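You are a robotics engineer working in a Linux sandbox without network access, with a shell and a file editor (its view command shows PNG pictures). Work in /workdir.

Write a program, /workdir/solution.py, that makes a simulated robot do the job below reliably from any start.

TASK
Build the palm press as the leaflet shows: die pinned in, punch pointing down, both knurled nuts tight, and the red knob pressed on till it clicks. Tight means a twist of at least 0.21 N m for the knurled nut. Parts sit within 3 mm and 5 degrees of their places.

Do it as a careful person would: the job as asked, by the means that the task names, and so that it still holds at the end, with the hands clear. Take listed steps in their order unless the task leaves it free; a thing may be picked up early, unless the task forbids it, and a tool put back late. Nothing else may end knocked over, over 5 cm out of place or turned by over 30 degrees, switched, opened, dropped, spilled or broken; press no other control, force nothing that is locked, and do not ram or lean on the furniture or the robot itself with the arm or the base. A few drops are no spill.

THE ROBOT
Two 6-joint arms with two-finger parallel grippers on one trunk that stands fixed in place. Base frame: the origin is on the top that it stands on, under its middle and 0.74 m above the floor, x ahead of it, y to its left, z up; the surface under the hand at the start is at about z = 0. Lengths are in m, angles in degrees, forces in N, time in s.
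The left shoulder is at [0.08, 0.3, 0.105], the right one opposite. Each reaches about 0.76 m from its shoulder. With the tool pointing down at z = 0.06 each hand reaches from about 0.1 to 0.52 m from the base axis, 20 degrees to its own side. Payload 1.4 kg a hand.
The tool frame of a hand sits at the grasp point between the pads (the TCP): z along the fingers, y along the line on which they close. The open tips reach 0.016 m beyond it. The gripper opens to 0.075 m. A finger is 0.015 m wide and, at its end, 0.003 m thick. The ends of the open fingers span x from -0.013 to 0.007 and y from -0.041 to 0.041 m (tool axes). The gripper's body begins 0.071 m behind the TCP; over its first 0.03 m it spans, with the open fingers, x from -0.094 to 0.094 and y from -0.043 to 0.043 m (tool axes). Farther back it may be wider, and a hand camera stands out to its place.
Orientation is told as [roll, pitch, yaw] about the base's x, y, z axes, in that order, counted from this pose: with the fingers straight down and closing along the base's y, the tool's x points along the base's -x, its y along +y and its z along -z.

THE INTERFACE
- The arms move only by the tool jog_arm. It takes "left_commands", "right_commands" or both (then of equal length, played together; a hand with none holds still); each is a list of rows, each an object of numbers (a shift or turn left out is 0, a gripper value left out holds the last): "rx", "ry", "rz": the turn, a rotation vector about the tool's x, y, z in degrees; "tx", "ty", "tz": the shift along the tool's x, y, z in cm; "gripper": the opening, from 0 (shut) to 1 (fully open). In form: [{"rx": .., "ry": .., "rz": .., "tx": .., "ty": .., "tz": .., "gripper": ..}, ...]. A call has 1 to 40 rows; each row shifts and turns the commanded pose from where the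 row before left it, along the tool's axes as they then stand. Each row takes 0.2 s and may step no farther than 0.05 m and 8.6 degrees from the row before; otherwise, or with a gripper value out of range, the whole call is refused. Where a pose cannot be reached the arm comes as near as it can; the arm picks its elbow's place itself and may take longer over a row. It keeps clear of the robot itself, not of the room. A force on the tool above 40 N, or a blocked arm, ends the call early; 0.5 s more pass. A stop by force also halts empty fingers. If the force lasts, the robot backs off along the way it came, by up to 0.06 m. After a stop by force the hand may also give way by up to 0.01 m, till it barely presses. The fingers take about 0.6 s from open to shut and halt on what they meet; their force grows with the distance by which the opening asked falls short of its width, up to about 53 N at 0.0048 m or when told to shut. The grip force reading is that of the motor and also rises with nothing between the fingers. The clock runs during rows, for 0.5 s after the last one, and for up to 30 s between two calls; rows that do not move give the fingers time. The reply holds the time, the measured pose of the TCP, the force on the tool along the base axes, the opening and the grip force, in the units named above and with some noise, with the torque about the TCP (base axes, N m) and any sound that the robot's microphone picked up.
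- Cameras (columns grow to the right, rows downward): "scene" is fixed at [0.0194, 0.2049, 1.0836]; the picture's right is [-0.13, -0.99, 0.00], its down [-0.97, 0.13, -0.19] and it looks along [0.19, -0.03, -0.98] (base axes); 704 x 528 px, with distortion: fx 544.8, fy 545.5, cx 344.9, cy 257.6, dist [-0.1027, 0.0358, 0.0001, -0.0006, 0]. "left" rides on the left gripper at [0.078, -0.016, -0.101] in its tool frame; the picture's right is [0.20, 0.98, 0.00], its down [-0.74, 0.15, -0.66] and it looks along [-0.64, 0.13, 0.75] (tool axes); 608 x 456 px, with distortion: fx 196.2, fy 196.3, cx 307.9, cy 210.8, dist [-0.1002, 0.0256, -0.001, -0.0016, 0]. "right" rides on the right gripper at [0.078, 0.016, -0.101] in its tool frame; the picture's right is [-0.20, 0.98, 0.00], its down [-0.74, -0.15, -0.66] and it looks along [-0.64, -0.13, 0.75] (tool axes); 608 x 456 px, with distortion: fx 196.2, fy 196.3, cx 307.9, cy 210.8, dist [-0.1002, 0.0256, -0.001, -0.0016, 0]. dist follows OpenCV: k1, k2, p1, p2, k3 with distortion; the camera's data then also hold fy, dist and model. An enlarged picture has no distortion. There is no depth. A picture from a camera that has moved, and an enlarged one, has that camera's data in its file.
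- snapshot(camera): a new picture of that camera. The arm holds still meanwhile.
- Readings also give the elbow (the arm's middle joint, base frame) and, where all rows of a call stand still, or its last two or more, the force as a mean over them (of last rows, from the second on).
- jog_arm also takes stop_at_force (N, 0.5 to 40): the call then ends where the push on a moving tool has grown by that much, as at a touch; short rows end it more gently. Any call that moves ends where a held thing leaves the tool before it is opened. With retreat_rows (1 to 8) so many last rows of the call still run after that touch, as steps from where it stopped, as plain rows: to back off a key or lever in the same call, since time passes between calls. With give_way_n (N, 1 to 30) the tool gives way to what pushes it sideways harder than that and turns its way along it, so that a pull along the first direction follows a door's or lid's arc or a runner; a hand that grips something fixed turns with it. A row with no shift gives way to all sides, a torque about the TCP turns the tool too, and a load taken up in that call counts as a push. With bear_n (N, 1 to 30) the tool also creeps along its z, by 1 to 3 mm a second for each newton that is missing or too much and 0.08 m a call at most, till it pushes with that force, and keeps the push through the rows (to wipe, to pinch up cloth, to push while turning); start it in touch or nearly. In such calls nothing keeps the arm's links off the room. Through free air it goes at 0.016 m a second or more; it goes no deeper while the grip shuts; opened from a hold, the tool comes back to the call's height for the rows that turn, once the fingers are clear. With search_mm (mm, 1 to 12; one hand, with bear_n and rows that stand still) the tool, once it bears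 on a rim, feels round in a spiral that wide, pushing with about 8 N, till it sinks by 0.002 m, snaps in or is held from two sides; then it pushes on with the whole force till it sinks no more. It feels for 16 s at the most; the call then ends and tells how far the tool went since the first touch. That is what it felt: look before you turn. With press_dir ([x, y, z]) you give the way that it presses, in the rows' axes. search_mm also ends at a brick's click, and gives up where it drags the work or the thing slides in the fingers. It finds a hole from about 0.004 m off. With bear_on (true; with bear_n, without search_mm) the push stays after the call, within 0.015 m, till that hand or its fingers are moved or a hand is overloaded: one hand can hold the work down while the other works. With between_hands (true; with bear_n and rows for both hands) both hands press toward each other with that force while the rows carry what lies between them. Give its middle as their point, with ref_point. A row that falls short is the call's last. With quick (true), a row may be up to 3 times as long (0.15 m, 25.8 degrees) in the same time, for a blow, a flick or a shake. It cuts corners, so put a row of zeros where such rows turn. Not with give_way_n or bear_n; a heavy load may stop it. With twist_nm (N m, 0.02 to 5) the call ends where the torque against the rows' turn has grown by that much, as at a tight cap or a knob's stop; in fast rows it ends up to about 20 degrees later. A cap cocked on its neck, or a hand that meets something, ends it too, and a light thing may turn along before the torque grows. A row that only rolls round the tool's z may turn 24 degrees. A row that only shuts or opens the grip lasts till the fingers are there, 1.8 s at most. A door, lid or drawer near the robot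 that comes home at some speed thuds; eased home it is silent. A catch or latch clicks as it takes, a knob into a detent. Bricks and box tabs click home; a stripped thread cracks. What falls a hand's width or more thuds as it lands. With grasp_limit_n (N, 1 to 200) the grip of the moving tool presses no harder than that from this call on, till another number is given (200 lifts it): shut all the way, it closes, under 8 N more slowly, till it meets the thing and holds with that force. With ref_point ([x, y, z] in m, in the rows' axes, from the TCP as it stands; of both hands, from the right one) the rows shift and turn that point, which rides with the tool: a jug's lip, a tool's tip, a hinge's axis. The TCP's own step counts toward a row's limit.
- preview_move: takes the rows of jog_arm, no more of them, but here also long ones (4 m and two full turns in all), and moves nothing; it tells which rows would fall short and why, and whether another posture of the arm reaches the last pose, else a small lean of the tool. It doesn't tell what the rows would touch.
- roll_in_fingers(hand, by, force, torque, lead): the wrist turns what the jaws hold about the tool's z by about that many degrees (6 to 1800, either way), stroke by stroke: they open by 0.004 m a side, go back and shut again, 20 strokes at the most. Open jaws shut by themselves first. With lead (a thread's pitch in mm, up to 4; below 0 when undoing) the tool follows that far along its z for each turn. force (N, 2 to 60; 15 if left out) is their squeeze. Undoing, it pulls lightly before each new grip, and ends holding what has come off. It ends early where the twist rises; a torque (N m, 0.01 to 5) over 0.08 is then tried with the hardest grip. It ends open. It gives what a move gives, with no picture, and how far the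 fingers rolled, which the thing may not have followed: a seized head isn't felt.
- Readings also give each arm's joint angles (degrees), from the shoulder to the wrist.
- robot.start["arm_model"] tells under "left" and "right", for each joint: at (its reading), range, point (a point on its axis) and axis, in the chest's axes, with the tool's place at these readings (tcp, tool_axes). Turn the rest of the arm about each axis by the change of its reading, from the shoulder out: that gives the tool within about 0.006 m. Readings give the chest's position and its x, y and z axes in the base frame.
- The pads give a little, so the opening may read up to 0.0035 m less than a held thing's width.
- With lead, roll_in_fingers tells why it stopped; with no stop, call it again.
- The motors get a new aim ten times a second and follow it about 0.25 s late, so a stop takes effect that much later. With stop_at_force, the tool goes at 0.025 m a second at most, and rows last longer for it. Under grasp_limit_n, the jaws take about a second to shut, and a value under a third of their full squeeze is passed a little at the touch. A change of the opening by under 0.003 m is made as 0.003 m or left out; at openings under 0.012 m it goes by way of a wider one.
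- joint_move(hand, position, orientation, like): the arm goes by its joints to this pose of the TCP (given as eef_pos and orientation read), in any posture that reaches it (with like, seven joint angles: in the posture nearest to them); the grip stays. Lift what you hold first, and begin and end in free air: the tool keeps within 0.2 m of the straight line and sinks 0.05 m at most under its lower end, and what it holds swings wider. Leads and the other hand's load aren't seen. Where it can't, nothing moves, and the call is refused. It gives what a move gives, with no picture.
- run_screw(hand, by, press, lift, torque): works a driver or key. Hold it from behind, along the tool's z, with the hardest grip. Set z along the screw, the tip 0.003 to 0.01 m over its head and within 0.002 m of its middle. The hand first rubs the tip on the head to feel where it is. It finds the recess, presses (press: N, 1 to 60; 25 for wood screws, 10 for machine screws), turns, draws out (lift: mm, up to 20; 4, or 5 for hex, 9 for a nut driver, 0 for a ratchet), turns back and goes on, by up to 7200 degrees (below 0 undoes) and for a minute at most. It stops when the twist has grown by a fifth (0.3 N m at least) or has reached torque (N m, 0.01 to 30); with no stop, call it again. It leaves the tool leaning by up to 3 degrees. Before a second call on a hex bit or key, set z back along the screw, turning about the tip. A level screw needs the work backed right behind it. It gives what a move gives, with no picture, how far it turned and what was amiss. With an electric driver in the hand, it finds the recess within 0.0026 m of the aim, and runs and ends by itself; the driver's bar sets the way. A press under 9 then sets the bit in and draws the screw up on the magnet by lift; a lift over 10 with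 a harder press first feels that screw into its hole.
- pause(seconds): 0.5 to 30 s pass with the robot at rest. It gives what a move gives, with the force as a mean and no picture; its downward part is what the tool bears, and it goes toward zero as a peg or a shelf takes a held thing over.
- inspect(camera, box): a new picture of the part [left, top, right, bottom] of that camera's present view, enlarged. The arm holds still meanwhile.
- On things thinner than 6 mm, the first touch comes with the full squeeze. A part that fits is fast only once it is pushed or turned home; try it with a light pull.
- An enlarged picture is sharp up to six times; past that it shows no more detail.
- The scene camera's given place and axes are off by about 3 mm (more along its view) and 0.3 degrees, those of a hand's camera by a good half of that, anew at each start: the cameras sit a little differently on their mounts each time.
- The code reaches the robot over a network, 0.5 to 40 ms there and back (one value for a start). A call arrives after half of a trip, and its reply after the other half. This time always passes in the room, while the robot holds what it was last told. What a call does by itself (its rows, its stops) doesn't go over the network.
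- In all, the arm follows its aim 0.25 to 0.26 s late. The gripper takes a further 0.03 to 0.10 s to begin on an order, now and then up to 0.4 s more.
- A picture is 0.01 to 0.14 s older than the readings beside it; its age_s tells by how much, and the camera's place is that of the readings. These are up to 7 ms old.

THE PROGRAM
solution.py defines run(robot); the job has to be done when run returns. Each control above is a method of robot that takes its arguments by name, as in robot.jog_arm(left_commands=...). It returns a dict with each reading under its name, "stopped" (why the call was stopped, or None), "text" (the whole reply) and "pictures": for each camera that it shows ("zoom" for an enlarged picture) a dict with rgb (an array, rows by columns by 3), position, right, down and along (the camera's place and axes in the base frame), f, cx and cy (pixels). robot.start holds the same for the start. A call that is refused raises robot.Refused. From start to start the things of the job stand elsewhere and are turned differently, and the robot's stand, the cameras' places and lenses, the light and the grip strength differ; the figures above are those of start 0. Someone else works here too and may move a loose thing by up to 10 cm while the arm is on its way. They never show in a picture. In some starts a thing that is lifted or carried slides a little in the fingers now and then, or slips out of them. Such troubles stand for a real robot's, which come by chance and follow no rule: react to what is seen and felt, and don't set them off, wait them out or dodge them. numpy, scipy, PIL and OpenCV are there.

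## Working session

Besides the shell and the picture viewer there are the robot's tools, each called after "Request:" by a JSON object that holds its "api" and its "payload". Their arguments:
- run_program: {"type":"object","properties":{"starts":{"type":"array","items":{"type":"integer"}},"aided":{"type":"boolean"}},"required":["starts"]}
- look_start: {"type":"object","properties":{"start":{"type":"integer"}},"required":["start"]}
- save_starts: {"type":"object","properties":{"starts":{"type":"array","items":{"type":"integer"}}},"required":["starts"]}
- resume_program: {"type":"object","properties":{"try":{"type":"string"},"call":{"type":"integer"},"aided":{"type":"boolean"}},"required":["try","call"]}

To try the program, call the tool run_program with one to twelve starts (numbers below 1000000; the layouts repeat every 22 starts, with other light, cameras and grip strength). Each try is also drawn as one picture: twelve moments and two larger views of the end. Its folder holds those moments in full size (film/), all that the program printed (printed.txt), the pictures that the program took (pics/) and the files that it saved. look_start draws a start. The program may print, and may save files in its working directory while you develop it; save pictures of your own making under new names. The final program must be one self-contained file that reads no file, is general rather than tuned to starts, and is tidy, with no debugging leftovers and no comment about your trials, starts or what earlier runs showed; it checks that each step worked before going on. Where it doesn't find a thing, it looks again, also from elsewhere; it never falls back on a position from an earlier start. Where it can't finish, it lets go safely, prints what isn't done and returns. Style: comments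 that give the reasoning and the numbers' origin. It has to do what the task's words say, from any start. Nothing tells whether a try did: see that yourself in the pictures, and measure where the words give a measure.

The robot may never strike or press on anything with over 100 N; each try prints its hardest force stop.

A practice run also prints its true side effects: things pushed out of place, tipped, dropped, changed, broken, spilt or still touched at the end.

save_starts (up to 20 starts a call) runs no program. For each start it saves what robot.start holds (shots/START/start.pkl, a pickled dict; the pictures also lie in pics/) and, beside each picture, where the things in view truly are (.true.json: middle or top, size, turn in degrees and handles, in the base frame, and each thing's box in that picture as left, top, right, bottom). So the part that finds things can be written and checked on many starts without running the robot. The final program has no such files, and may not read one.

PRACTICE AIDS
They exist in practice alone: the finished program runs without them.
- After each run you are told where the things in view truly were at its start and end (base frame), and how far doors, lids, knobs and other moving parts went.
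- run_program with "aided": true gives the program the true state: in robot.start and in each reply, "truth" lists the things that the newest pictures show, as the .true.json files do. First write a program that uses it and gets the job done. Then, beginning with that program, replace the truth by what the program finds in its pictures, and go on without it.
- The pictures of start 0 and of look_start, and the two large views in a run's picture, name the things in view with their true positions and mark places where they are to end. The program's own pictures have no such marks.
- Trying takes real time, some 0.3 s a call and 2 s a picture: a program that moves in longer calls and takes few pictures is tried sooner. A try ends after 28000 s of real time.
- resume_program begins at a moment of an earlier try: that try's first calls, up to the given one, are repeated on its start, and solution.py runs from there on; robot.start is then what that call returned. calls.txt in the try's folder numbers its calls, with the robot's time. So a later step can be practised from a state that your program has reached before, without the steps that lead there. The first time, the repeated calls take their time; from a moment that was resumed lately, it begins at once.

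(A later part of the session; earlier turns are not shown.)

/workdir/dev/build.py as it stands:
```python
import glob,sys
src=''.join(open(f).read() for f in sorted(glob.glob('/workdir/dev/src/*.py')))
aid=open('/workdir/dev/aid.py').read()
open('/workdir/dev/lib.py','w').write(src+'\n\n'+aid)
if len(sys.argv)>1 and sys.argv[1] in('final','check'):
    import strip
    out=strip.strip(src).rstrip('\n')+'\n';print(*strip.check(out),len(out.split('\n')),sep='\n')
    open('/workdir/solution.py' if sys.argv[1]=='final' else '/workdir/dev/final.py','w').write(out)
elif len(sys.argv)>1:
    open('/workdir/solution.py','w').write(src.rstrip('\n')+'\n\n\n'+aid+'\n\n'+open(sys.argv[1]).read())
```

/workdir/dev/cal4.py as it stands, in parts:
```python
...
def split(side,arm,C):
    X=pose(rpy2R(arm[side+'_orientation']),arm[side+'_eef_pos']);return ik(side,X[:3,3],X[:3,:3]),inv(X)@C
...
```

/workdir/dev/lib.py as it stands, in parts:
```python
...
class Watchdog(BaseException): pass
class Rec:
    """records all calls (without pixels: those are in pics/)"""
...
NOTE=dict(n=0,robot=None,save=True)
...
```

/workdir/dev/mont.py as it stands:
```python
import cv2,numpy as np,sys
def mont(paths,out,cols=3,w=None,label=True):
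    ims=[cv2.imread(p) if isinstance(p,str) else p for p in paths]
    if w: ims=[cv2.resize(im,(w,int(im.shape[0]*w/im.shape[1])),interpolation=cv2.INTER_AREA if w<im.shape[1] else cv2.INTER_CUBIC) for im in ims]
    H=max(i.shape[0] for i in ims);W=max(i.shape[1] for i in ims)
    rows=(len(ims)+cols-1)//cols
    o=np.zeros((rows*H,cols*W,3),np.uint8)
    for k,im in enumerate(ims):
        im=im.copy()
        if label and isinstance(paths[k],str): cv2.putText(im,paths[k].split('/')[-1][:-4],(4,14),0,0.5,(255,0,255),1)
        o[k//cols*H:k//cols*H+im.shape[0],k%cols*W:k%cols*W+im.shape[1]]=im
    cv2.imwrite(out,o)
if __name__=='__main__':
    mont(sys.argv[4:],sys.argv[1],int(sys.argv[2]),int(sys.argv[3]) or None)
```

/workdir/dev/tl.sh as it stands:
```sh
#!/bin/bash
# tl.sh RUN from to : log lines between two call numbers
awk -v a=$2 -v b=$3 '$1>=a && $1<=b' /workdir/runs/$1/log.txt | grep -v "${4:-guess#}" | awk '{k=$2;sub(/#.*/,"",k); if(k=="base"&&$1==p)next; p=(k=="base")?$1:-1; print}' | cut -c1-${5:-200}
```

```bash
cd /workdir/runs; for r in 168 169 165; do echo == $r; awk '{printf "%s", ($4=="jog_arm"?"j":$4=="inspect"?"i":$4=="snapshot"?"S":$4=="joint_move"?"M":"?"); if(NR%100==0)print " " NR}' 042_start$r/calls.txt | head -16; echo; done; ls 042_start168/pics | head -12; cat 042_start168/pics/$(ls 042_start168/pics | grep json | sed -n 100p)
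```

```text
== 168
jjSiMjijijijijijijijijMjijijijijijijijijSjMjSjSiiiiiiiiiiiiiijSiiiiiiijMjSiiiiijMjSiiiiijiMjjMjSiiii 100
ijijijjjjjijjjjjjjjjjjijijjjjjijjjiiiijjjjjjjjjjjiiiijjjjjjiiiijMjMMjjMjijijjjjjijjjjjjjjjjjjMjijijj 200
jjijjiiiijjjjjjjjiiiijjjjjiiijjjjjjjjjjjjjjjjiiijijijjjjjjjjjjjijjiiiijjiiiijjjjjjjjjjjjjjjjjjjjjiii 300
ijMjijijjjjijjiiiijjjiiiijjjjjjjjjjjjjjjjjjjjiiiijMjijjjjjjjjiiijjiiijjjjjjjjjjjjjjjjjjjjjjjjjjjjjjj 400
jjjjMjMjjjiiiijijjjjjjjjjiijjiiijjjjjjjjjjjjjjiiiijiMjjMjijijjjjjijjjjjjjjjjjjjjjijijjjjjijjjjiiiijj 500
jiiiijjjjjjjiiiijjjjjMjMjiiijjjjjjjjjjjMjMjjjiiiijMjijijjjjjjijjiiiijjjiiiijjjjjjjjjjjjjjjjjjiiiijij 600
ijjjjjjijjiiiijjjiiiijjjjjjjjjjjjjjjjjjjjjjjiiiijijijjjjjjijjjjjiiijjjiijjjjjjjjiiiijMjijijjjjijjjii 700
iijiiiijjjjjjjjjjjjjjjjjjjjjjjjjjjjjjjjjjjjjjjjjjjjjjjjjjjjjjjjjjjjjjjjjjjjjjjjjjjjjMjjjjjiiiijMjiji 800
jjjjjjjijjjiiijiiijjjjjjjjjjjjjjMjjMiiiijiiiijiiiijijSiiiiiiiijMjSiiiiiiiiiijSiijSiiiiiijSiiijMjSijM 900
jSiiiiiiiiiijMjSiiiiiiiijMjSijMjSiiiijSiiiiiijMjSijSiiiiiiiijSiiiiiiijSiijMjSiiiiiiiiiiijSiijMjSiiij 1000
SiiiiiiiiiiiijMjSiiiiiijMjSiiiiiiiijSiijMjSiiiiiiiijSiiiiiiiijMjSiiiiiiiiiiiiijMjSiiiiiijMjiMjjMjSjM 1100
jSiiiiiiijSiiiiiijMjSiiiiiiiiiijSijMjSiiiiijSiiiiiiijMjSiiiijSiiiiiiijSiiiiiiijSiiiiiiiiijSiiiiiiiii 1200
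iijSiiiiiiiijMjijijjjjjjjjjjjijjjjjjjjjjjSijMjijijjjjjjjijjjiiijiiijjjjjjjjjjjjjjjjjjjjjjjjjjjjjjjjj 1300
jjjjjjjjjjjjjjjjjjjjjjjjjjjjjjjjjjjjjjjjjjjjjjjjjjMjjjjjiiijijijjjijjjjiijjjiiijjjjjjjjiijjjjjjjjjjj 1400
jiijijijjjjjjjjjjijjiijjiijjjjjjjjjjjjjjjjjjjjjjiij
== 169
jjSMjSiijijijijijijijijijMjijijijijijijijijSjMjSjSiiiiiiiiiiiijSiiiiiiiijMjSijMjSiiiiijijijjjjjijjji 100
iiijjjjjjjjjiiiijjjjjjjjjiiiijijijjjjjjijjiiiijjjjjjiiijjjjjjjiijjjjjjjjjjiijijijjjjjjijjiiiijjiiiij 200
jjjjjjjjjjjjMjMjjjiiiijijijjjjjijjiiiijjiiiijjjjjjjjjjjjjjjjjjjjjjjiiiijijjjjjjjiiijjiiijjjjjjjjjjjj 300
jjiiiijijjjjjjjjjjjjiiijjiiijjjjjjjjjjjjjjjjjjiiiijijijjjjjjjjijjjiiijjjiijjjjjjjjjiiiijjjjjjjjjjjjj 400
jjiiiijijijjjjjjijjjiiiijjiiiijjjjjjjjjjjjjjjjjjjjiiiijijijjjjjjjjjjijjiiiijjiiiijjjjjjjjjjjjjMjMjjj 500
jjjjjjjjjjjjjjiiiijMjijijjjjjjjjjijjjiiijjjjiijjjjjjjjjjiiiijMjijijjjjjijjiiijiiijjjjjjjjjjjjjjjjjjj 600
jjjjjjjjjjjjjjMjjjjjjjjjjjjjjjjjjjjjjMjjjjjjjjjjjjjjjjjjjjjjjjjjMjjjjjjjjjjjjjjjjjjjjjjMjjjjjjjjjjjj 700
jjjjjjjjjjjjjjMjjjjjjjjjjjjjjjjjjjjjjMjjjjjjjjjjjjjjjjjjjjjjjjjjMjjjjjjjjjjjjjjjjjjjjjjMjjjjjjjjjjjj 800
jjjjjjjjjjjjjjjjjjMjjjjjjjjjjjiiiiMjjMjijijijjjjijjiiijijijjjjjjjijjjjjMjMjjSiiiiiiiiiiiiijSiiiiiiii 900
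iiiiijSiiiiiiiiiiiiiiiiijSiiiiiiiiiiiiiiijSiiiiiiiiijSiiiiiiiiijMjSiiiiiiiiiiijMjSiiiiiiiiiiiijSiiii 1000
iiijMjSiiiiiijMjSiiiiiiiiiijSiiiiiiiiiiiijSiiiiiiiiiiiiiiiijSiiiiiiiiiiiiiiijSiiijSiiiiijijijjjjijji 1100
iiMjMjMjijMjiiiijiiiijjjMjMjMjijMjjjjjjjjjjjjijijjjjjjjjijjjiiijjiiijjjMjMjMjijMjjjMjMjjjjjjjjjjj
== 165
jjSMjSijijijijijijijijijMjijijijijijijijijSjMjSjSiiiiiiiiiiiiiiiiiijSiiiiiiiiiijMjSiiiijMjSiiiiiiijS 100
iiiiiiijMjSiiiiiijMjSiiiiiijMjSiiijMjijijjjjijjjjjjjjjjjijijjjjijjiiiijjjjjjjjjjiiiijjjjjjjMjMjiiiij 200
jjjjjjjjjjjjjjiiiijMjijijjjjijjiiiijjjjjjiiiijjjjjjjjjjjjjiiijjjjjjjjjiiijMjijijjjjjjijjjjiiiijjjiii 300
ijjjjjjjjjjjjjjjjjiiiijMjijijjjjijjiiiijjiiiijjjjjjjjjjjjjjjjjiiiijMjijjjjjjjjjjiiijjiiijjjjjjjjjjjj 400
jjjjjjjjjjjjjjjjjjjjjjiiiijijjjjjjjiiijjiiijjjjjjjjjjjjjjjjjjjjjjiiiijMjijijjjjjijjjMjSiiiiijijijjjj 500
ijjjjjjjjjjSiiiiiiijSiiijijijjjjjijjjiiiijjiiiijjjjjjjjjjjjiiiijjjjjjjjjjjMjMjiiiijjjjjjjjjjjjjjjjjj 600
iiiijijijjjjjjjjjijjjiiiijjjiiiijjjjjjjjjjjjjjjjiiiijMjiMjjMjMjSiiijMjSiiiiiiijijijjjjijjiiiijjiiiij 700
jjjjjjjjjjjjjjjiiiijijijjjjjjjijjjjiiijjjiijjjjjjjjjiiiijMjijijjjjjijjiiiijiiiijjjjjjjjjjjjMjjMiiiii 800
jiiiiijiiiiijijSiiiiiiiijMjSiiiiiiiiiijMjSiiiiiiiiiiijMjSiiiiiijMjSiiiiiiiiiiiiiiijSiiiiiiiiiiiijSii 900
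iiiiiiiijSiiiiiiijSiiiiiiiijMjSiiiiiijijijjjjjijjiiijiiijjjjjjjjjjjjjjjjjjjjjjjjjjjjjjjjjjjjjjjjjjjj 1000
jjjjjjjjjjjjjjjjjjjjjjjjjjjjjMjjjjjjjjjjjjjjjjjjjjjjjjjjjjjjjjjjjjjjMjjjjjiiijSiiiiiiiiijSiiiiiiiiii 1100
jMjSiiijMjSiiiiiiiiiiiijSiiiiiiiijMjSiiiiiiiiiiiiiiijSiiiiiiiiijMjSiiiiiiiijjSiiiiiiiiiijMjSiiiiiiii 1200
iijSijMjSiiiiiiiiiiiiiiiiiiijMjiMjjMjSiiiiiiiiiiiijSiiiiiiiijSiiiiiiiiiiijSiiiiiiiiiiiiijSiiiiiiiijS 1300
iiiiiiiiiiiijSiijSjSiiiiiiiijSiiiiiiiijMjSiiiiiiiiiijSiiiiiiiijMjSiiijMjSiiiiiiijSiiiiiiiiiiiiiiijSi 1400
iiiiiiiiiiiiiijMjSijMjSiiiiiiiiiiijSiiiiiiiiiiijSiiiijMjSiiiiiiiiiijSiiiiiiiijjSiiiiiiiijSiiiiiiiiii 1500
ijMjSiiiijSiiiiiiiiiiiiiiiiiiiiijMjSiiiiijMjSiiiiiiiiijSiiiiiiiijMjSiiiiiiiiiijSiiiiijMjSiiiiiiiiiij 1600

000_left.json
000_left.png
000_right.json
000_right.png
000_scene.json
000_scene.png
004_scene.json
004_scene.png
005_zoom.json
005_zoom.png
009_zoom.json
009_zoom.png
{"position": [0.19, -0.2316, 0.2795], "right": [0.9489, 0.2531, 0.1885], "down": [0.0369, -0.6822, 0.7302], "along": [0.3135, -0.686, -0.6567], "f": 1000.6, "cx": -503.5, "cy": 455.2, "age_s": 0.044}
```

```bash
cd /workdir/dev; cat > o_pc.py <<'E'
import sys,os
run=sys.argv[1];f='/workdir/runs/'+run
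calls=[l.split() for l in open(f+'/calls.txt')]
pc=[int(c[0]) for c in calls if c[3] in('inspect','snapshot')]
files=sorted((x for x in os.listdir(f+'/pics') if x.endswith('.png') and not x.startswith('000_')),key=lambda x:int(x.split('_')[0]))
assert len(pc)==len(files),(len(pc),len(files))
m=dict(zip(pc,files))
print(*(f+'/pics/'+m[n] for a in sys.argv[2:] for n in (range(int(a.split('-')[0]),int(a.split('-')[-1])+1)) if n in m))
E
python3 o_pc.py 042_start168 805-850; sed -n 815,836p ../runs/042_start168/calls.txt | tr '\n' ';'; python3 mont.py /workdir/view/x.png 4 400 $(python3 o_pc.py 042_start168 808-841)
```

```text
/workdir/runs/042_start168/pics/866_zoom.png /workdir/runs/042_start168/pics/870_zoom.png /workdir/runs/042_start168/pics/871_zoom.png /workdir/runs/042_start168/pics/872_zoom.png /workdir/runs/042_start168/pics/874_zoom.png /workdir/runs/042_start168/pics/875_zoom.png /workdir/runs/042_start168/pics/876_zoom.png /workdir/runs/042_start168/pics/895_zoom.png /workdir/runs/042_start168/pics/896_zoom.png /workdir/runs/042_start168/pics/897_zoom.png /workdir/runs/042_start168/pics/898_zoom.png /workdir/runs/042_start168/pics/900_zoom.png /workdir/runs/042_start168/pics/901_zoom.png /workdir/runs/042_start168/pics/902_zoom.png /workdir/runs/042_start168/pics/903_zoom.png /workdir/runs/042_start168/pics/905_zoom.png /workdir/runs/042_start168/pics/906_zoom.png /workdir/runs/042_start168/pics/907_zoom.png /workdir/runs/042_start168/pics/908_zoom.png
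815 1263.2 s jog_arm;816 1263.2 s inspect;817 1264.2 s inspect;818 1264.3 s inspect;819 1266.0 s jog_arm;820 1267.1 s jog_arm;821 1268.2 s jog_arm;822 1269.3 s jog_arm;823 1270.7 s jog_arm;824 1272.0 s jog_arm;825 1273.3 s jog_arm;826 1274.7 s jog_arm;827 1275.8 s jog_arm;828 1276.9 s jog_arm;829 1282.1 s jog_arm;830 1283.2 s jog_arm;831 1288.2 s jog_arm;832 1289.3 s jog_arm;833 1290.0 s joint_move;834 1291.1 s jog_arm;835 1292.5 s jog_arm;836 1293.2 s joint_move;
```

View /workdir/view/x.png

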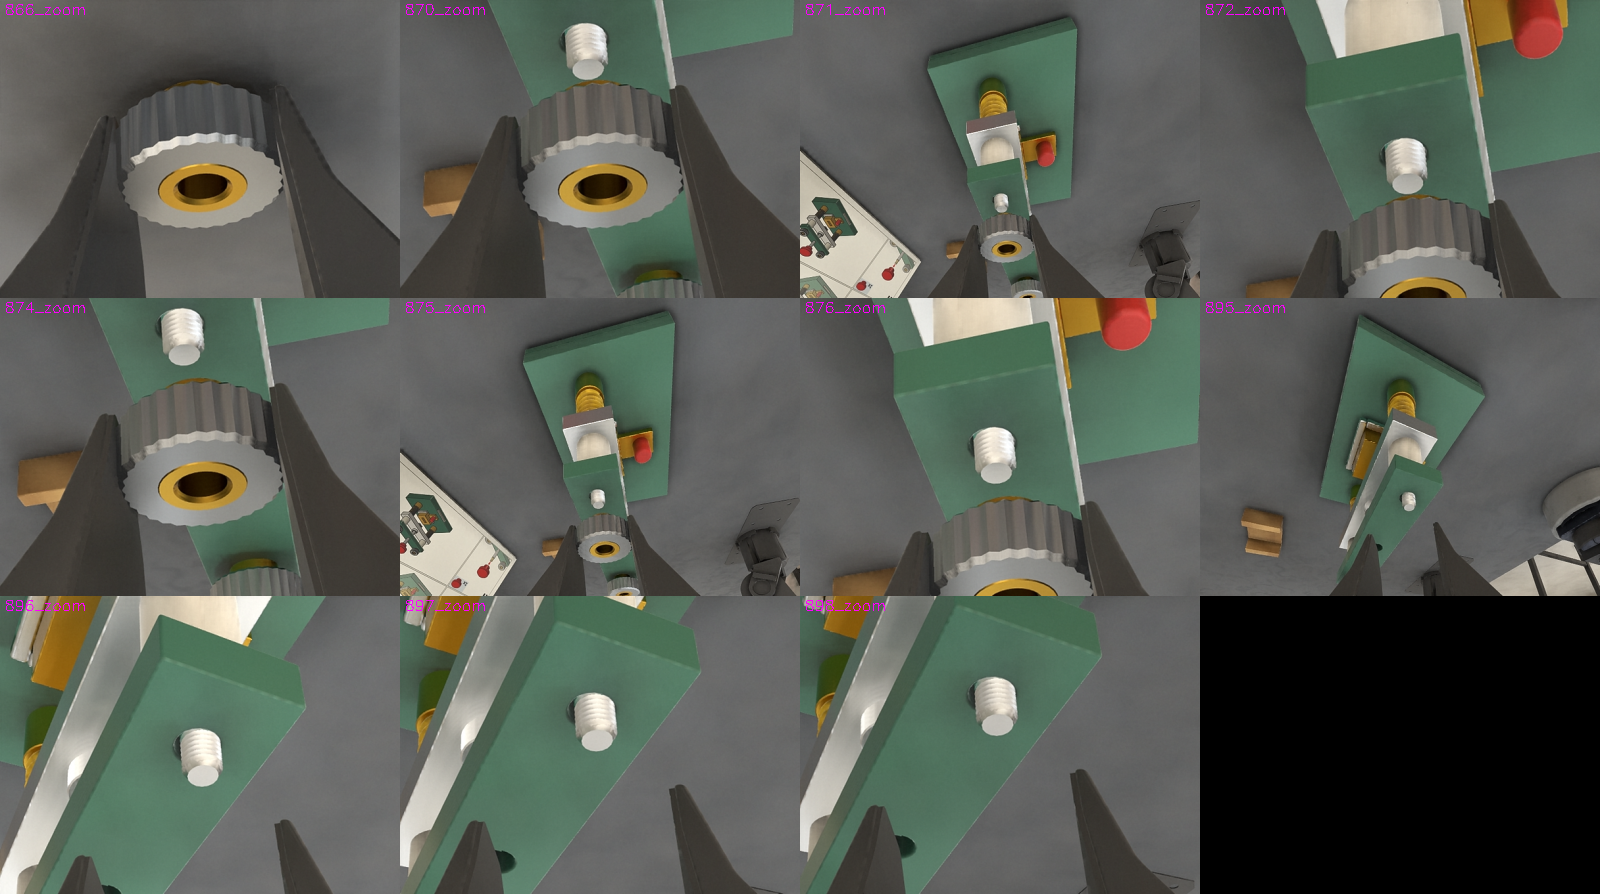

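```bash
cd /workdir/dev; cat > t_n.py <<'E'
_run=run
_note=note
def note(what,*a,**k):
    _note(what,*a,**k)
    if what=='TROUBLE' and 'nut' in k['why'] and 'where it was' not in k['why'] and 'no grip' not in k['why']: raise Watchdog('nut trouble')
    if what=='state' and k['x'][0]>=12: raise Watchdog('nuts done')
def run(robot):
    robot=NOTE['robot']=Rec(robot,limit=1500,calls=1100);NOTE['keep']=True;NOTE['log']=open('log.txt','w');t0=time.process_time()
    try: _run(robot)
    except (Exception,Watchdog) as e: print('CRASH',repr(e))
    print('cpu',round(time.process_time()-t0),'real',round(time.time()-robot.t0))
E
grep -h "on stud" ../runs/03[5-9]*/log.txt ../runs/04*/log.txt | sed 's/.*by=//;s/mm//' | sort -n | tr '\n' ' '; echo; grep -l "no longer on its stud" ../runs/*/log.txt; ./tl.sh 041_start150 0 2000 | grep -B8 -A14 "on stud" | head -60; cat o_pin.py
```

```text
0.3 1.4 5.9 6.3 6.4 6.4 6.4 6.4 6.4 6.5 6.5 6.5 6.5 6.6 6.6 6.6 6.7 6.7 6.7 6.8 6.8 6.8 6.8 6.8 6.8 6.8 6.8 6.8 6.9 6.9 6.9 6.9 6.9 6.9 6.9 7.0 7.0 7.0 7.1 7.1 7.1 7.1 7.1 7.2 7.2 7.2 7.2 7.2 7.2 7.2 7.2 7.2 7.2 7.2 7.3 7.3 7.3 7.3 7.3 7.3 7.3 7.3 7.3 7.4 7.4 7.4 7.4 7.4 7.4 7.4 7.4 7.4 7.4 7.5 7.5 7.5 7.5 7.5 7.5 7.6 7.6 7.6 7.6 7.6 7.6 7.6 7.6 7.6 7.6 7.6 7.6 7.7 7.7 7.7 7.7 7.7 7.7 7.7 7.7 7.7 7.7 7.7 7.8 7.8 7.9 7.9 8.0 8.0 8.0 8.1 8.1 8.3 8.3 8.4 9.0 
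../runs/035_start111/log.txt
../runs/036_start128/log.txt
641 start  off=[-0.23 -0.26  0.02 -0.07 -0.01 -0.01]
642 lower  aim=7.5mm off=[-0.34  1.08  0.44  0.03  0.16  0.19] force=[1.7, -1.9, 1.2] push=0.00
643 lower  aim=5.0mm off=[-0.81  0.26  2.71 -0.14 -0.1  -0.11] force=[2.1, -0.7, 4.7] push=1.2mm
644 lower  aim=4.7mm off=[-0.81  0.22  2.61 -0.27 -0.36  0.09] force=[1.3, 1.8, 4.9] push=3.0mm
645 lower  aim=5.8mm off=[-0.73  0.33  1.5  -0.2  -0.05  0.15] force=[-2.8, 3.7, -1.9] push=2.8mm
646 lower  aim=4.3mm off=[-0.73  0.23  2.5  -0.21 -0.05  0.05] force=[-2.4, 2.9, 2.9] push=4.6mm
647 lower  aim=5.3mm off=[-0.61  0.35  1.39 -0.13 -0.1  -0.01] force=[-0.5, 1.9, 6.9] push=6.1mm
648 lower  aim=5.2mm off=[-0.61  0.35  1.5  -0.13 -0.1  -0.01] force=[-0.9, 1.3, 8.6] push=7.6mm
648 on stud  by=6.7mm
649 stroke  total=95.42 tq=0.07 why=None off=[ -0.58   0.98   7.41   0.02  -0.7  -95.42]
653 stroke  total=274.89 tq=0.1 why=None off=[  0.14   1.18   3.43   0.52  -0.16 -95.47]
657 stroke  total=454.29 tq=0.1 why=None off=[  0.13   2.24   2.63   0.56   0.28 -95.4 ]
661 stroke  total=634.11 tq=0.09 why=None off=[ -0.26   2.12   1.95   0.64   0.39 -95.83]
665 stroke  total=813.97 tq=0.06 why=None off=[ -0.01   2.7    2.49   0.61   0.48 -95.85]
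669 stroke  total=993.75 tq=0.08 why=None off=[ -0.05   2.77   1.94   0.48   0.57 -95.78]
673 stroke  total=1173.80 tq=0.07 why=None off=[  0.11   2.74   2.88   0.71   0.49 -96.06]
677 stroke  total=1353.56 tq=0.1 why=None off=[ -0.57   1.95   1.97   0.63   0.5  -95.76]
681 stroke  total=1533.05 tq=0.1 why=None off=[  0.19   2.05   2.68   0.32   0.23 -95.48]
685 stroke  total=1712.88 tq=0.07 why=None off=[ -0.56   1.87   2.67   0.16   0.4  -95.83]
689 stroke  total=1892.76 tq=0.1 why=None off=[ -0.42   1.67   2.06   0.01   0.59 -95.88]
693 stroke  total=2072.50 tq=0.09 why=None off=[ -0.33   2.14   2.53   0.39   0.45 -95.74]
697 stroke  total=2250.78 tq=0.26 why=None off=[ -1.53   0.27   3.13  -0.63   0.24 -94.28]
701 stroke  total=2280.78 tq=-0.1 why=stopped in row 4 (left hand): the torque grew by the amount asked; the commanded pose is now the measured one off=[ 0.15  0.67  3.22 -0.6   0.16 79.33]
--
737 base#243 press base ag=0.86 moved=[ 0.16  0.02 -0.4  -0.    0.04 -0.  ]
746 start  off=[-0.59 -0.47 -0.36 -0.19  0.09  0.09]
747 lower  aim=7.1mm off=[ 1.76  1.84  1.42  0.2  -0.43  0.03] force=[2.1, 2.9, 1.1] push=1.3mm
748 lower  aim=5.5mm off=[ 1.87  1.53  2.66  0.66 -0.7   0.02] force=[2.2, 3.3, 2.7] push=0.8mm
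749 lower  aim=5.2mm off=[ 2.04  1.34  2.71  0.68 -0.62 -0.03] force=[-1.0, -0.8, 1.3] push=1.8mm
750 lower  aim=4.9mm off=[ 1.34  2.18  2.79  0.58 -0.6   0.07] force=[-0.7, -0.9, 1.9] push=4.5mm
751 lower  aim=6.2mm off=[ 1.49  1.91  1.52  0.4  -0.47  0.03] force=[-2.1, -3.3, -2.3] push=3.9mm
752 lower  aim=6.2mm off=[ 1.65  1.59  1.52  0.32 -0.37 -0.02] force=[0.5, 0.1, 1.8] push=4.0mm
752 on stud  by=7.7mm
753 stroke  total=95.88 tq=0.04 why=None off=[  0.28   1.06   7.84   1.03   0.37 -95.88]
757 stroke  total=238.75 tq=0.11 why=None off=[  5.54  -1.12   5.5    0.65  -1.67 -94.86]
761 stroke  total=381.24 tq=0.1 why=None off=[  4.49  -0.48   4.52   0.42  -1.26 -94.48]
765 stroke  total=411.24 tq=-0.04 why=stopped in row 2 (right hand): the torque grew by the amount asked; the commanded pose is now the measured one off=[ 0.33  1.21  4.49  0.03 -0.51 48.31]
769 twist  twist=0.0 lag=0.70 why=None
770 twist  twist=0.05 lag=0.85 why=None
771 twist  twist=0.02 lag=0.66 why=None
772 twist  twist=-0.01 lag=0.77 why=None
773 twist  twist=-0.01 lag=0.67 why=None
774 twist  twist=0.01 lag=0.63 why=None
775 twist  twist=-0.04 lag=0.94 why=None
776 twist  twist=-0.02 lag=1.04 why=None
777 twist  twist=0.03 lag=0.90 why=None
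778 twist  twist=0.0 lag=0.71 why=None
from lib import *
run,a,b=sys.argv[1],int(sys.argv[2]),int(sys.argv[3]);name=sys.argv[4] if len(sys.argv)>4 else 'die pin';other=sys.argv[5] if len(sys.argv)>5 else 'brass die'
last=None
for n,nm,kw,r in load_rec('/workdir/runs/'+run):
    if not a<=n<=b: continue
    ts=[(np.round(np.array(t['centre'])*1000).astype(int).tolist(),round(t['yaw']),t['tilt']) for t in r.get('truth',[]) if name in t['name'] or other==t['name']]
    if ts!=last: print(n,nm[:4],*ts)
    last=ts
```

```bash
cd /workdir/dev; for f in $(grep -l "on stud  by=[01]\.[0-9]mm" ../runs/03[5-9]*/log.txt ../runs/04*/log.txt) ; do echo == $f; grep -v "guess#" $f | grep -B12 -A4 "on stud  by=[01]\.[0-9]mm" | cut -c1-170 | grep -v "base#"; done; for r in 035_start111 036_start128; do echo == $r;  grep -v "guess#\|base#" ../runs/$r/log.txt | grep -B14 "no longer on its stud" | cut -c1-170; done
```

```text
== ../runs/035_start111/log.txt
1363 held#939 knurled nut ag=0.43 moved=[ 0.54 -0.07 -1.35  0.09 -0.24  0.  ] grip=[ 2.19 -0.08 14.49]
1364 seating  merit=906.17 release=0.00
1366 held#940 knurled nut ag=0.42 moved=[ 0.42  0.5  -0.4   0.12 -0.15 -0.  ] grip=[ 1.76 -0.17 15.07]
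1370 held#943 knurled nut ag=0.43 moved=[-0.05  0.25 -0.27 -0.09  0.26  0.  ] grip=[ 1.64 -0.03 15.4 ]
1380 start  off=[-0.1  -0.12  0.34 -0.02  0.13  0.06]
1381 lower  aim=7.8mm off=[-0.98  0.14 -2.41 -0.12  0.17 -0.14] force=[3.0, 0.9, 1.3] push=-2.2mm
1382 lower  aim=2.4mm off=[ 0.38 -0.47 -0.09 -0.08  0.04 -0.17] force=[2.3, 2.2, 1.4] push=-1.6mm
1383 lower  aim=0 off=[-0.03  0.72  0.29  0.   -0.01  0.03] force=[1.2, -0.5, -1.0] push=-1.3mm
1383 on stud  by=0.3mm
1384 stroke  total=96.06 tq=0.06 why=None off=[ -0.4    0.74   1.37  -0.09   0.38 -96.06]
1388 stroke  total=258.34 tq=0.07 why=None off=[  0.4   -0.75   3.13  -0.14   0.02 -96.28]
1392 stroke  total=420.60 tq=0.06 why=None off=[  0.43  -0.7    2.46   0.18  -0.05 -96.27]
1396 stroke  total=582.61 tq=0.05 why=None off=[ -0.13   0.03   2.66   0.05   0.17 -96.01]
--
1464 stroke  total=3334.86 tq=0.06 why=None off=[  2.54  -1.77   4.28   0.16  -1.54 -95.97]
1467 TROUBLE  why=the nut turns without getting tight
1470 seating  merit=906.13 release=0.00
1472 held#946 knurled nut ag=0.38 moved=[-2.36 -4.23 -9.65  0.06 -0.52  0.  ] grip=[ 9.52 -0.09 22.81]
1475 held#948 knurled nut ag=0.37 moved=[ 0.06 -0.03 -0.03 -0.3  -0.25  0.  ] grip=[ 9.51 -0.11 22.85]
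1480 start  off=[ 0.19 -0.03  0.25  0.15 -0.17  0.  ]
1481 lower  aim=7.7mm off=[ 0.52  0.64 -0.29  0.06 -0.12  0.  ] force=[-0.2, 0.0, 0.4] push=3.9mm
1482 lower  aim=4.5mm off=[ 0.72  0.53  2.1   0.06 -0.12  0.  ] force=[2.3, 1.9, 1.4] push=0.7mm
1483 lower  aim=3.6mm off=[-0.5  -0.05 -1.99  0.03  0.02  0.04] force=[3.4, 2.8, 1.5] push=-1.3mm
1484 lower  aim=0 off=[ 0.03  0.2   1.35  0.11 -0.04  0.04] force=[2.3, 2.3, 1.6] push=-0.0mm
1484 on stud  by=1.4mm
1485 stroke  total=95.73 tq=0.07 why=None off=[ -0.22   0.27   2.24   0.02   0.16 -95.73]
1488 TROUBLE  why=the nut is no longer on its stud
1502 lookout  side=right q=[ 16.   9.  68.  84.  90. -48.] gain=35 of=37 lack=['knurled nut']
1525 lookout  side=left q=[ 26.  11.  70.  84.  90. -55.] gain=54 of=54 lack=['knurled nut']
== 035_start111
1456 stroke  total=3011.14 tq=0.07 why=None off=[  3.64  -2.5    4.15   0.26  -1.49 -95.63]
1460 stroke  total=3172.89 tq=0.07 why=None off=[  2.36  -1.73   3.53   0.22  -1.17 -95.75]
1464 stroke  total=3334.86 tq=0.06 why=None off=[  2.54  -1.77   4.28   0.16  -1.54 -95.97]
1467 TROUBLE  why=the nut turns without getting tight
1470 seating  merit=906.13 release=0.00
1472 held#946 knurled nut ag=0.38 moved=[-2.36 -4.23 -9.65  0.06 -0.52  0.  ] grip=[ 9.52 -0.09 22.81]
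1475 held#948 knurled nut ag=0.37 moved=[ 0.06 -0.03 -0.03 -0.3  -0.25  0.  ] grip=[ 9.51 -0.11 22.85]
1480 start  off=[ 0.19 -0.03  0.25  0.15 -0.17  0.  ]
1481 lower  aim=7.7mm off=[ 0.52  0.64 -0.29  0.06 -0.12  0.  ] force=[-0.2, 0.0, 0.4] push=3.9mm
1482 lower  aim=4.5mm off=[ 0.72  0.53  2.1   0.06 -0.12  0.  ] force=[2.3, 1.9, 1.4] push=0.7mm
1483 lower  aim=3.6mm off=[-0.5  -0.05 -1.99  0.03  0.02  0.04] force=[3.4, 2.8, 1.5] push=-1.3mm
1484 lower  aim=0 off=[ 0.03  0.2   1.35  0.11 -0.04  0.04] force=[2.3, 2.3, 1.6] push=-0.0mm
1484 on stud  by=1.4mm
1485 stroke  total=95.73 tq=0.07 why=None off=[ -0.22   0.27   2.24   0.02   0.16 -95.73]
1488 TROUBLE  why=the nut is no longer on its stud
== 036_start128
676 lying#221 knurled nut merit=0.70 ag=0.68 moved=[-1.4   2.55  1.23 -0.29  0.28 -0.01] at=[ 512.2  -227.46   10.3 ]
678 lying#222 knurled nut merit=0.72 ag=0.66 moved=[ 0.15 -0.53 -0.08 -0.13 -0.18  0.03] at=[ 512.32 -227.97   10.22]
685 shut  gap=28.3mm force=55.30 aim=[ 0.48  0.45 -0.29 -0.01 -0.06 -0.04] pulled=[-0.52 -0.38  1.9  -0.06 -0.06  0.05]
686 held#223 knurled nut ag=0.69 moved=[-0.97 -0.59  0.8  -0.23 -0.    0.  ] grip=[ 2.86  0.3  12.98]
687 seating  merit=788.04 release=0.00
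689 held#224 knurled nut ag=0.78 moved=[-0.05 -0.02  0.02  0.03  0.04 -0.  ] grip=[ 2.88  0.34 12.95]
693 held#227 knurled nut ag=0.75 moved=[-0.   -0.01  0.01 -0.01  0.01  0.  ] grip=[ 2.89  0.35 12.94]
703 start  off=[-0.17  0.42 -0.35  0.   -0.06  0.01]
704 lower  aim=7.1mm off=[ 1.51  2.17  2.91  0.62 -0.45  0.03] force=[3.5, 2.4, 1.1] push=0.9mm
705 lower  aim=7.1mm off=[ 0.98  1.08  0.86  0.41 -0.12  0.05] force=[3.4, 1.4, 4.0] push=8.7mm
706 lower  aim=4.9mm off=[ 0.72  1.47  3.19  0.41 -0.2   0.09] force=[1.2, 1.9, 2.7] push=5.2mm
707 lower  aim=5.1mm off=[ 0.85  1.35  2.95  0.82 -0.52  0.08] force=[3.3, 2.6, 4.7] push=8.5mm
707 on stud  by=8.1mm
708 stroke  total=107.91 tq=0.06 why=None off=[   2.63    0.65    8.38    1.35    0.31 -107.9 ]
711 TROUBLE  why=the nut is no longer on its stud
```

```bash
cd /workdir/dev; python3 build.py t_n.py
```

```text
(no output)
```

Request:
{"api": "run_program", "payload": {"starts": [165,168,169], "aided": true}}

```text
start 165: the program ran to its end; ended at 1507 s after 883 calls; force stops 0; side effects: none; picture: runs/043_start165/film.png
truly, at the start (base frame, m): brass die middle [0.284, 0.288, 0.01], turned 57.0 degrees; red die pin middle [0.383, 0.039, 0.018], turned 118.0 degrees; ram plate middle [0.197, 0.153, 0.019], turned 56.0 degrees; green crosshead middle [0.445, -0.24, 0.006], turned -101.0 degrees; push rod middle [0.163, -0.221, 0.049], turned -87.0 degrees; brass collar middle [0.227, -0.146, 0.01], turned -160.0 degrees; yellow press spring middle [0.349, 0.213, 0.02], turned -136.0 degrees; white spacer middle [0.378, -0.147, 0.014], turned -125.0 degrees; brass collar middle [0.168, -0.046, 0.01], turned 77.0 degrees; yellow press spring middle [0.169, 0.254, 0.02],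 turned -146.0 degrees; white spacer middle [0.18, -0.292, 0.014], turned 7.0 degrees; red palm knob middle [0.322, -0.351, 0.015], turned 50.0 degrees; knurled nut middle [0.325, -0.246, 0.009], turned 74.0 degrees; knurled nut middle [0.436, -0.414, 0.009], turned -46.0 degrees; wooden rest middle [0.405, 0.19, 0.012], turned -90.0 degrees; pin block middle [0.162, -0.194, 0.011], turned -87.0 degrees
truly, at the end (base frame, m): brass die middle [0.281, -0.02, 0.034], turned -90.0 degrees; red die pin middle [0.26, -0.02, 0.031], turned 104.0 degrees; ram plate middle [0.298, -0.02, 0.087], turned 90.0 degrees; green crosshead middle [0.298, -0.019, 0.134], turned -90.0 degrees; push rod middle [0.163, -0.221, 0.049], turned -87.0 degrees; brass collar middle [0.297, -0.078, 0.034], turned -146.0 degrees; white spacer middle [0.297, 0.038, 0.112], turned -90.0 degrees; brass collar middle [0.298, 0.038, 0.034], turned 106.0 degrees; yellow press spring middle [0.298, -0.078, 0.064], turned 95.0 degrees; white spacer middle [0.297, -0.078, 0.112], turned -142.0 degrees; red palm knob middle [0.322, -0.351, 0.015], turned 50.0 degrees; knurled nut middle [0.297, 0.038, 0.149], turned 52.0 degrees; knurled nut middle [0.297, -0.078, 0.149], turned 22.0 degrees; press base middle [0.285, -0.02, 0.074], turned -90.0 degrees; pin block middle [0.162, -0.194, 0.011], turned -87.0 degrees; leaflet middle [0.605, -0.028, 0.133], turned -88.0 degrees
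Trouble with the collar: the collar is not where it was seen.
Trouble with the spacer: the spacer is not where it was seen.
The nut is tight: it bore 0.54 N m after 7.3 turns.
The nut is tight: it bore 0.50 N m after 6.0 turns.
CRASH Watchdog('nuts done')
cpu 107 real 1175

start 168: the program ran to its end; ended at 1506 s after 945 calls; force stops 0; side effects: none; picture: runs/043_start168/film.png
truly, at the start (base frame, m): brass die middle [0.238, 0.329, 0.01], turned 28.0 degrees; red die pin middle [0.119, -0.235, 0.018], turned 17.0 degrees; ram plate middle [0.354, 0.303, 0.016], turned 94.0 degrees; green crosshead middle [0.439, -0.091, 0.006], turned 89.0 degrees; push rod middle [0.241, -0.207, 0.049], turned -55.0 degrees; brass collar middle [0.171, 0.162, 0.01], turned -60.0 degrees; yellow press spring middle [0.312, 0.227, 0.02], turned -79.0 degrees; white spacer middle [0.294, -0.366, 0.014], turned 83.0 degrees; brass collar middle [0.414, 0.118, 0.01], turned -147.0 degrees; yellow press spring middle [0.277, 0.173, 0.02], turned 178.0 degrees; white spacer middle [0.362, -0.323, 0.014], turned -92.0 degrees; red palm knob middle [0.324, -0.134, 0.015], turned 136.0 degrees; knurled nut middle [0.129, 0.045, 0.009], turned -172.0 degrees; knurled nut middle [0.482, -0.272, 0.009], turned 29.0 degrees; wooden rest middle [0.405, 0.24, 0.012], turned -90.0 degrees; pin block middle [0.225, -0.184, 0.011], turned -55.0 degrees
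truly, at the end (base frame, m): brass die middle [0.281, 0.03, 0.034], turned -90.0 degrees; red die pin middle [0.259, 0.03, 0.031], turned 1.0 degrees; ram plate middle [0.297, 0.03, 0.087], turned 90.0 degrees; green crosshead middle [0.297, 0.029, 0.134], turned 90.0 degrees; push rod middle [0.241, -0.207, 0.049], turned -55.0 degrees; brass collar middle [0.297, -0.028, 0.034], turned -50.0 degrees; yellow press spring middle [0.297, -0.029, 0.064], turned -140.0 degrees; white spacer middle [0.297, 0.088, 0.112], turned 156.0 degrees; brass collar middle [0.297, 0.088, 0.034], turned -162.0 degrees; yellow press spring middle [0.297, 0.088, 0.064], turned 152.0 degrees; white spacer middle [0.297, -0.028, 0.112], turned -49.0 degrees; red palm knob middle [0.324, -0.134, 0.015], turned 136.0 degrees; knurled nut middle [0.297, 0.088, 0.149], turned -158.0 degrees; knurled nut middle [0.297, -0.028, 0.149], turned 76.0 degrees; press base middle [0.285, 0.03, 0.074], turned -90.0 degrees; pin block middle [0.225, -0.184, 0.011], turned -55.0 degrees
Trouble with the die pin: the right arm stopped: out of reach.
Trouble with the collar: the collar is not where it was seen.
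Trouble with the ram plate: from close by it is a ram plate that leans 90 degrees.
The nut is tight: it bore 0.50 N m after 5.8 turns.
The nut is tight: it bore 0.55 N m after 5.9 turns.
CRASH Watchdog('nuts done')
cpu 98 real 1174

start 169: the program ran to its end; ended at 1302 s after 785 calls; force stops 0; side effects: none; picture: runs/043_start169/film.png
truly, at the start (base frame, m): brass die middle [0.254, 0.433, 0.01], turned -72.0 degrees; red die pin middle [0.338, -0.144, 0.018], turned -164.0 degrees; ram plate middle [0.449, 0.338, 0.019], turned 79.0 degrees; green crosshead middle [0.347, -0.289, 0.006], turned 137.0 degrees; brass collar middle [0.362, 0.409, 0.01], turned -69.0 degrees; yellow press spring middle [0.298, 0.23, 0.02], turned 86.0 degrees; white spacer middle [0.078, 0.062, 0.014], turned 22.0 degrees; brass collar middle [0.222, 0.263, 0.01], turned -173.0 degrees; yellow press spring middle [0.14, 0.437, 0.02], turned 65.0 degrees; white spacer middle [0.064, -0.125, 0.014], turned -125.0 degrees; red palm knob middle [0.531, -0.149, 0.015], turned -69.0 degrees; knurled nut middle [0.434, 0.159, 0.009], turned -89.0 degrees; knurled nut middle [0.308, -0.07, 0.009], turned 50.0 degrees; wooden rest middle [0.405, 0.29, 0.012], turned -90.0 degrees; press base middle [0.285, 0.08, 0.074], turned -90.0 degrees; yellow webbing roll middle [0.625, -0.37, 0.013], turned -90.0 degrees
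truly, at the end (base frame, m): brass die middle [0.28, 0.08, 0.034], turned -91.0 degrees; red die pin middle [0.259, 0.08, 0.031], turned -163.0 degrees; ram plate middle [0.296, 0.081, 0.087], turned -90.0 degrees; green crosshead middle [0.297, 0.08, 0.134], turned -90.0 degrees; push rod middle [0.236, -0.147, 0.049], turned -60.0 degrees; brass collar middle [0.297, 0.138, 0.034], turned -119.0 degrees; yellow press spring middle [0.296, 0.138, 0.064], turned 72.0 degrees; white spacer middle [0.297, 0.022, 0.112], turned 97.0 degrees; brass collar middle [0.297, 0.022, 0.034], turned 81.0 degrees; yellow press spring middle [0.297, 0.022, 0.064], turned -84.0 degrees; white spacer middle [0.297, 0.138, 0.112], turned -48.0 degrees; red palm knob middle [0.531, -0.149, 0.015], turned -69.0 degrees; knurled nut middle [0.297, 0.022, 0.149], turned -137.0 degrees; knurled nut middle [0.297, 0.138, 0.149], turned 59.0 degrees; press base middle [0.285, 0.08, 0.074], turned -90.0 degrees; pin block middle [0.223, -0.124, 0.011], turned -60.0 degrees
Trouble with the collar: the left arm stopped: stopped in row 5 (left hand): the held thing left the tool; the commanded pose is now the measured one.
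The nut is tight: it bore 0.56 N m after 6.9 turns.
The nut is tight: it bore 0.58 N m after 6.1 turns.
CRASH Watchdog('nuts done')
cpu 76 real 978
```

```bash
cd /workdir/dev; awk 'NR>=581 && NR<=835 {printf "%s%s:%.1f ", $1, substr($4,1,2), $2-p} {p=$2}' ../runs/042_start169/calls.txt | fold -w 200; echo; python3 mont.py /workdir/view/x.png 4 400 $(python3 o_pc.py 042_start169 572-582 831-846)
```

```text
581in:0.0 582jo:1.5 583jo:1.2 584jo:1.1 585jo:1.1 586jo:1.1 587jo:1.4 588jo:1.3 589jo:1.3 590jo:1.3 591jo:1.2 592jo:4.4 593jo:1.1 594jo:5.1 595jo:1.1 596jo:1.2 597jo:1.1 598jo:3.1 599jo:1.1 600jo:1.2 
601jo:1.1 602jo:1.1 603jo:1.1 604jo:1.2 605jo:1.1 606jo:1.1 607jo:1.1 608jo:1.2 609jo:1.1 610jo:1.1 611jo:1.1 612jo:1.2 613jo:1.1 614jo:1.1 615jo:0.7 616jo:1.1 617jo:4.4 618jo:1.1 619jo:1.1 620jo:1.1 
621jo:3.2 622jo:1.1 623jo:1.1 624jo:1.1 625jo:1.2 626jo:1.1 627jo:1.1 628jo:1.2 629jo:1.1 630jo:1.1 631jo:1.1 632jo:1.1 633jo:1.1 634jo:1.2 635jo:1.1 636jo:1.1 637jo:1.1 638jo:0.7 639jo:1.1 640jo:4.4 
641jo:1.1 642jo:7.9 643jo:0.9 644jo:5.1 645jo:1.1 646jo:1.2 647jo:1.1 648jo:3.1 649jo:1.1 650jo:1.2 651jo:1.1 652jo:1.1 653jo:1.1 654jo:1.1 655jo:1.1 656jo:1.2 657jo:1.1 658jo:1.1 659jo:1.1 660jo:1.2 
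661jo:1.1 662jo:1.1 663jo:1.1 664jo:1.2 665jo:0.7 666jo:1.1 667jo:4.5 668jo:1.7 669jo:1.1 670jo:0.9 671jo:3.2 672jo:1.1 673jo:1.1 674jo:1.1 675jo:1.1 676jo:1.1 677jo:1.2 678jo:1.1 679jo:1.1 680jo:1.2 
681jo:1.1 682jo:1.1 683jo:1.1 684jo:1.1 685jo:1.2 686jo:1.1 687jo:1.1 688jo:0.7 689jo:1.2 690jo:4.3 691jo:1.1 692jo:8.0 693jo:1.2 694jo:5.1 695jo:1.1 696jo:1.3 697jo:0.9 698jo:3.1 699jo:1.1 700jo:1.2 
701jo:1.1 702jo:1.1 703jo:1.2 704jo:1.1 705jo:1.1 706jo:1.1 707jo:1.2 708jo:1.1 709jo:1.1 710jo:1.1 711jo:1.1 712jo:1.2 713jo:1.1 714jo:1.1 715jo:0.7 716jo:1.2 717jo:4.5 718jo:1.6 719jo:1.2 720jo:1.1 
721jo:3.1 722jo:1.1 723jo:1.1 724jo:1.2 725jo:1.1 726jo:1.1 727jo:1.1 728jo:1.1 729jo:1.2 730jo:1.1 731jo:1.1 732jo:1.1 733jo:1.1 734jo:1.2 735jo:1.1 736jo:1.1 737jo:1.1 738jo:0.8 739jo:1.1 740jo:4.3 
741jo:1.1 742jo:5.9 743jo:1.2 744jo:5.1 745jo:1.6 746jo:1.2 747jo:1.1 748jo:3.2 749jo:1.1 750jo:1.1 751jo:1.1 752jo:1.2 753jo:1.1 754jo:1.1 755jo:1.1 756jo:1.2 757jo:1.1 758jo:1.1 759jo:1.1 760jo:1.2 
761jo:1.1 762jo:1.1 763jo:1.1 764jo:1.1 765jo:0.8 766jo:1.1 767jo:4.3 768jo:1.6 769jo:1.2 770jo:0.9 771jo:3.1 772jo:1.2 773jo:1.1 774jo:1.1 775jo:1.1 776jo:1.1 777jo:1.2 778jo:1.1 779jo:1.1 780jo:1.1 
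781jo:1.2 782jo:1.1 783jo:1.1 784jo:1.1 785jo:1.1 786jo:1.2 787jo:1.1 788jo:0.7 789jo:1.5 790jo:4.4 791jo:1.1 792jo:6.3 793jo:1.1 794jo:5.2 795jo:1.1 796jo:6.3 797jo:1.1 798jo:5.2 799jo:1.1 800jo:2.0 
801jo:1.1 802jo:2.9 803jo:1.8 804jo:1.2 805jo:1.1 806jo:1.1 807jo:1.1 808jo:1.1 809jo:1.1 810jo:1.2 811jo:1.1 812jo:1.1 813jo:1.1 814jo:1.1 815jo:1.1 816jo:1.2 817jo:1.1 818jo:1.1 819jo:0.7 820jo:1.1 
821jo:4.6 822jo:1.6 823jo:7.1 824jo:0.9 825jo:5.1 826jo:1.1 827jo:1.2 828jo:1.2 829jo:3.1 830jo:1.1 831in:0.1 832in:0.0 833in:0.0 834in:0.2 835jo:0.8 
```

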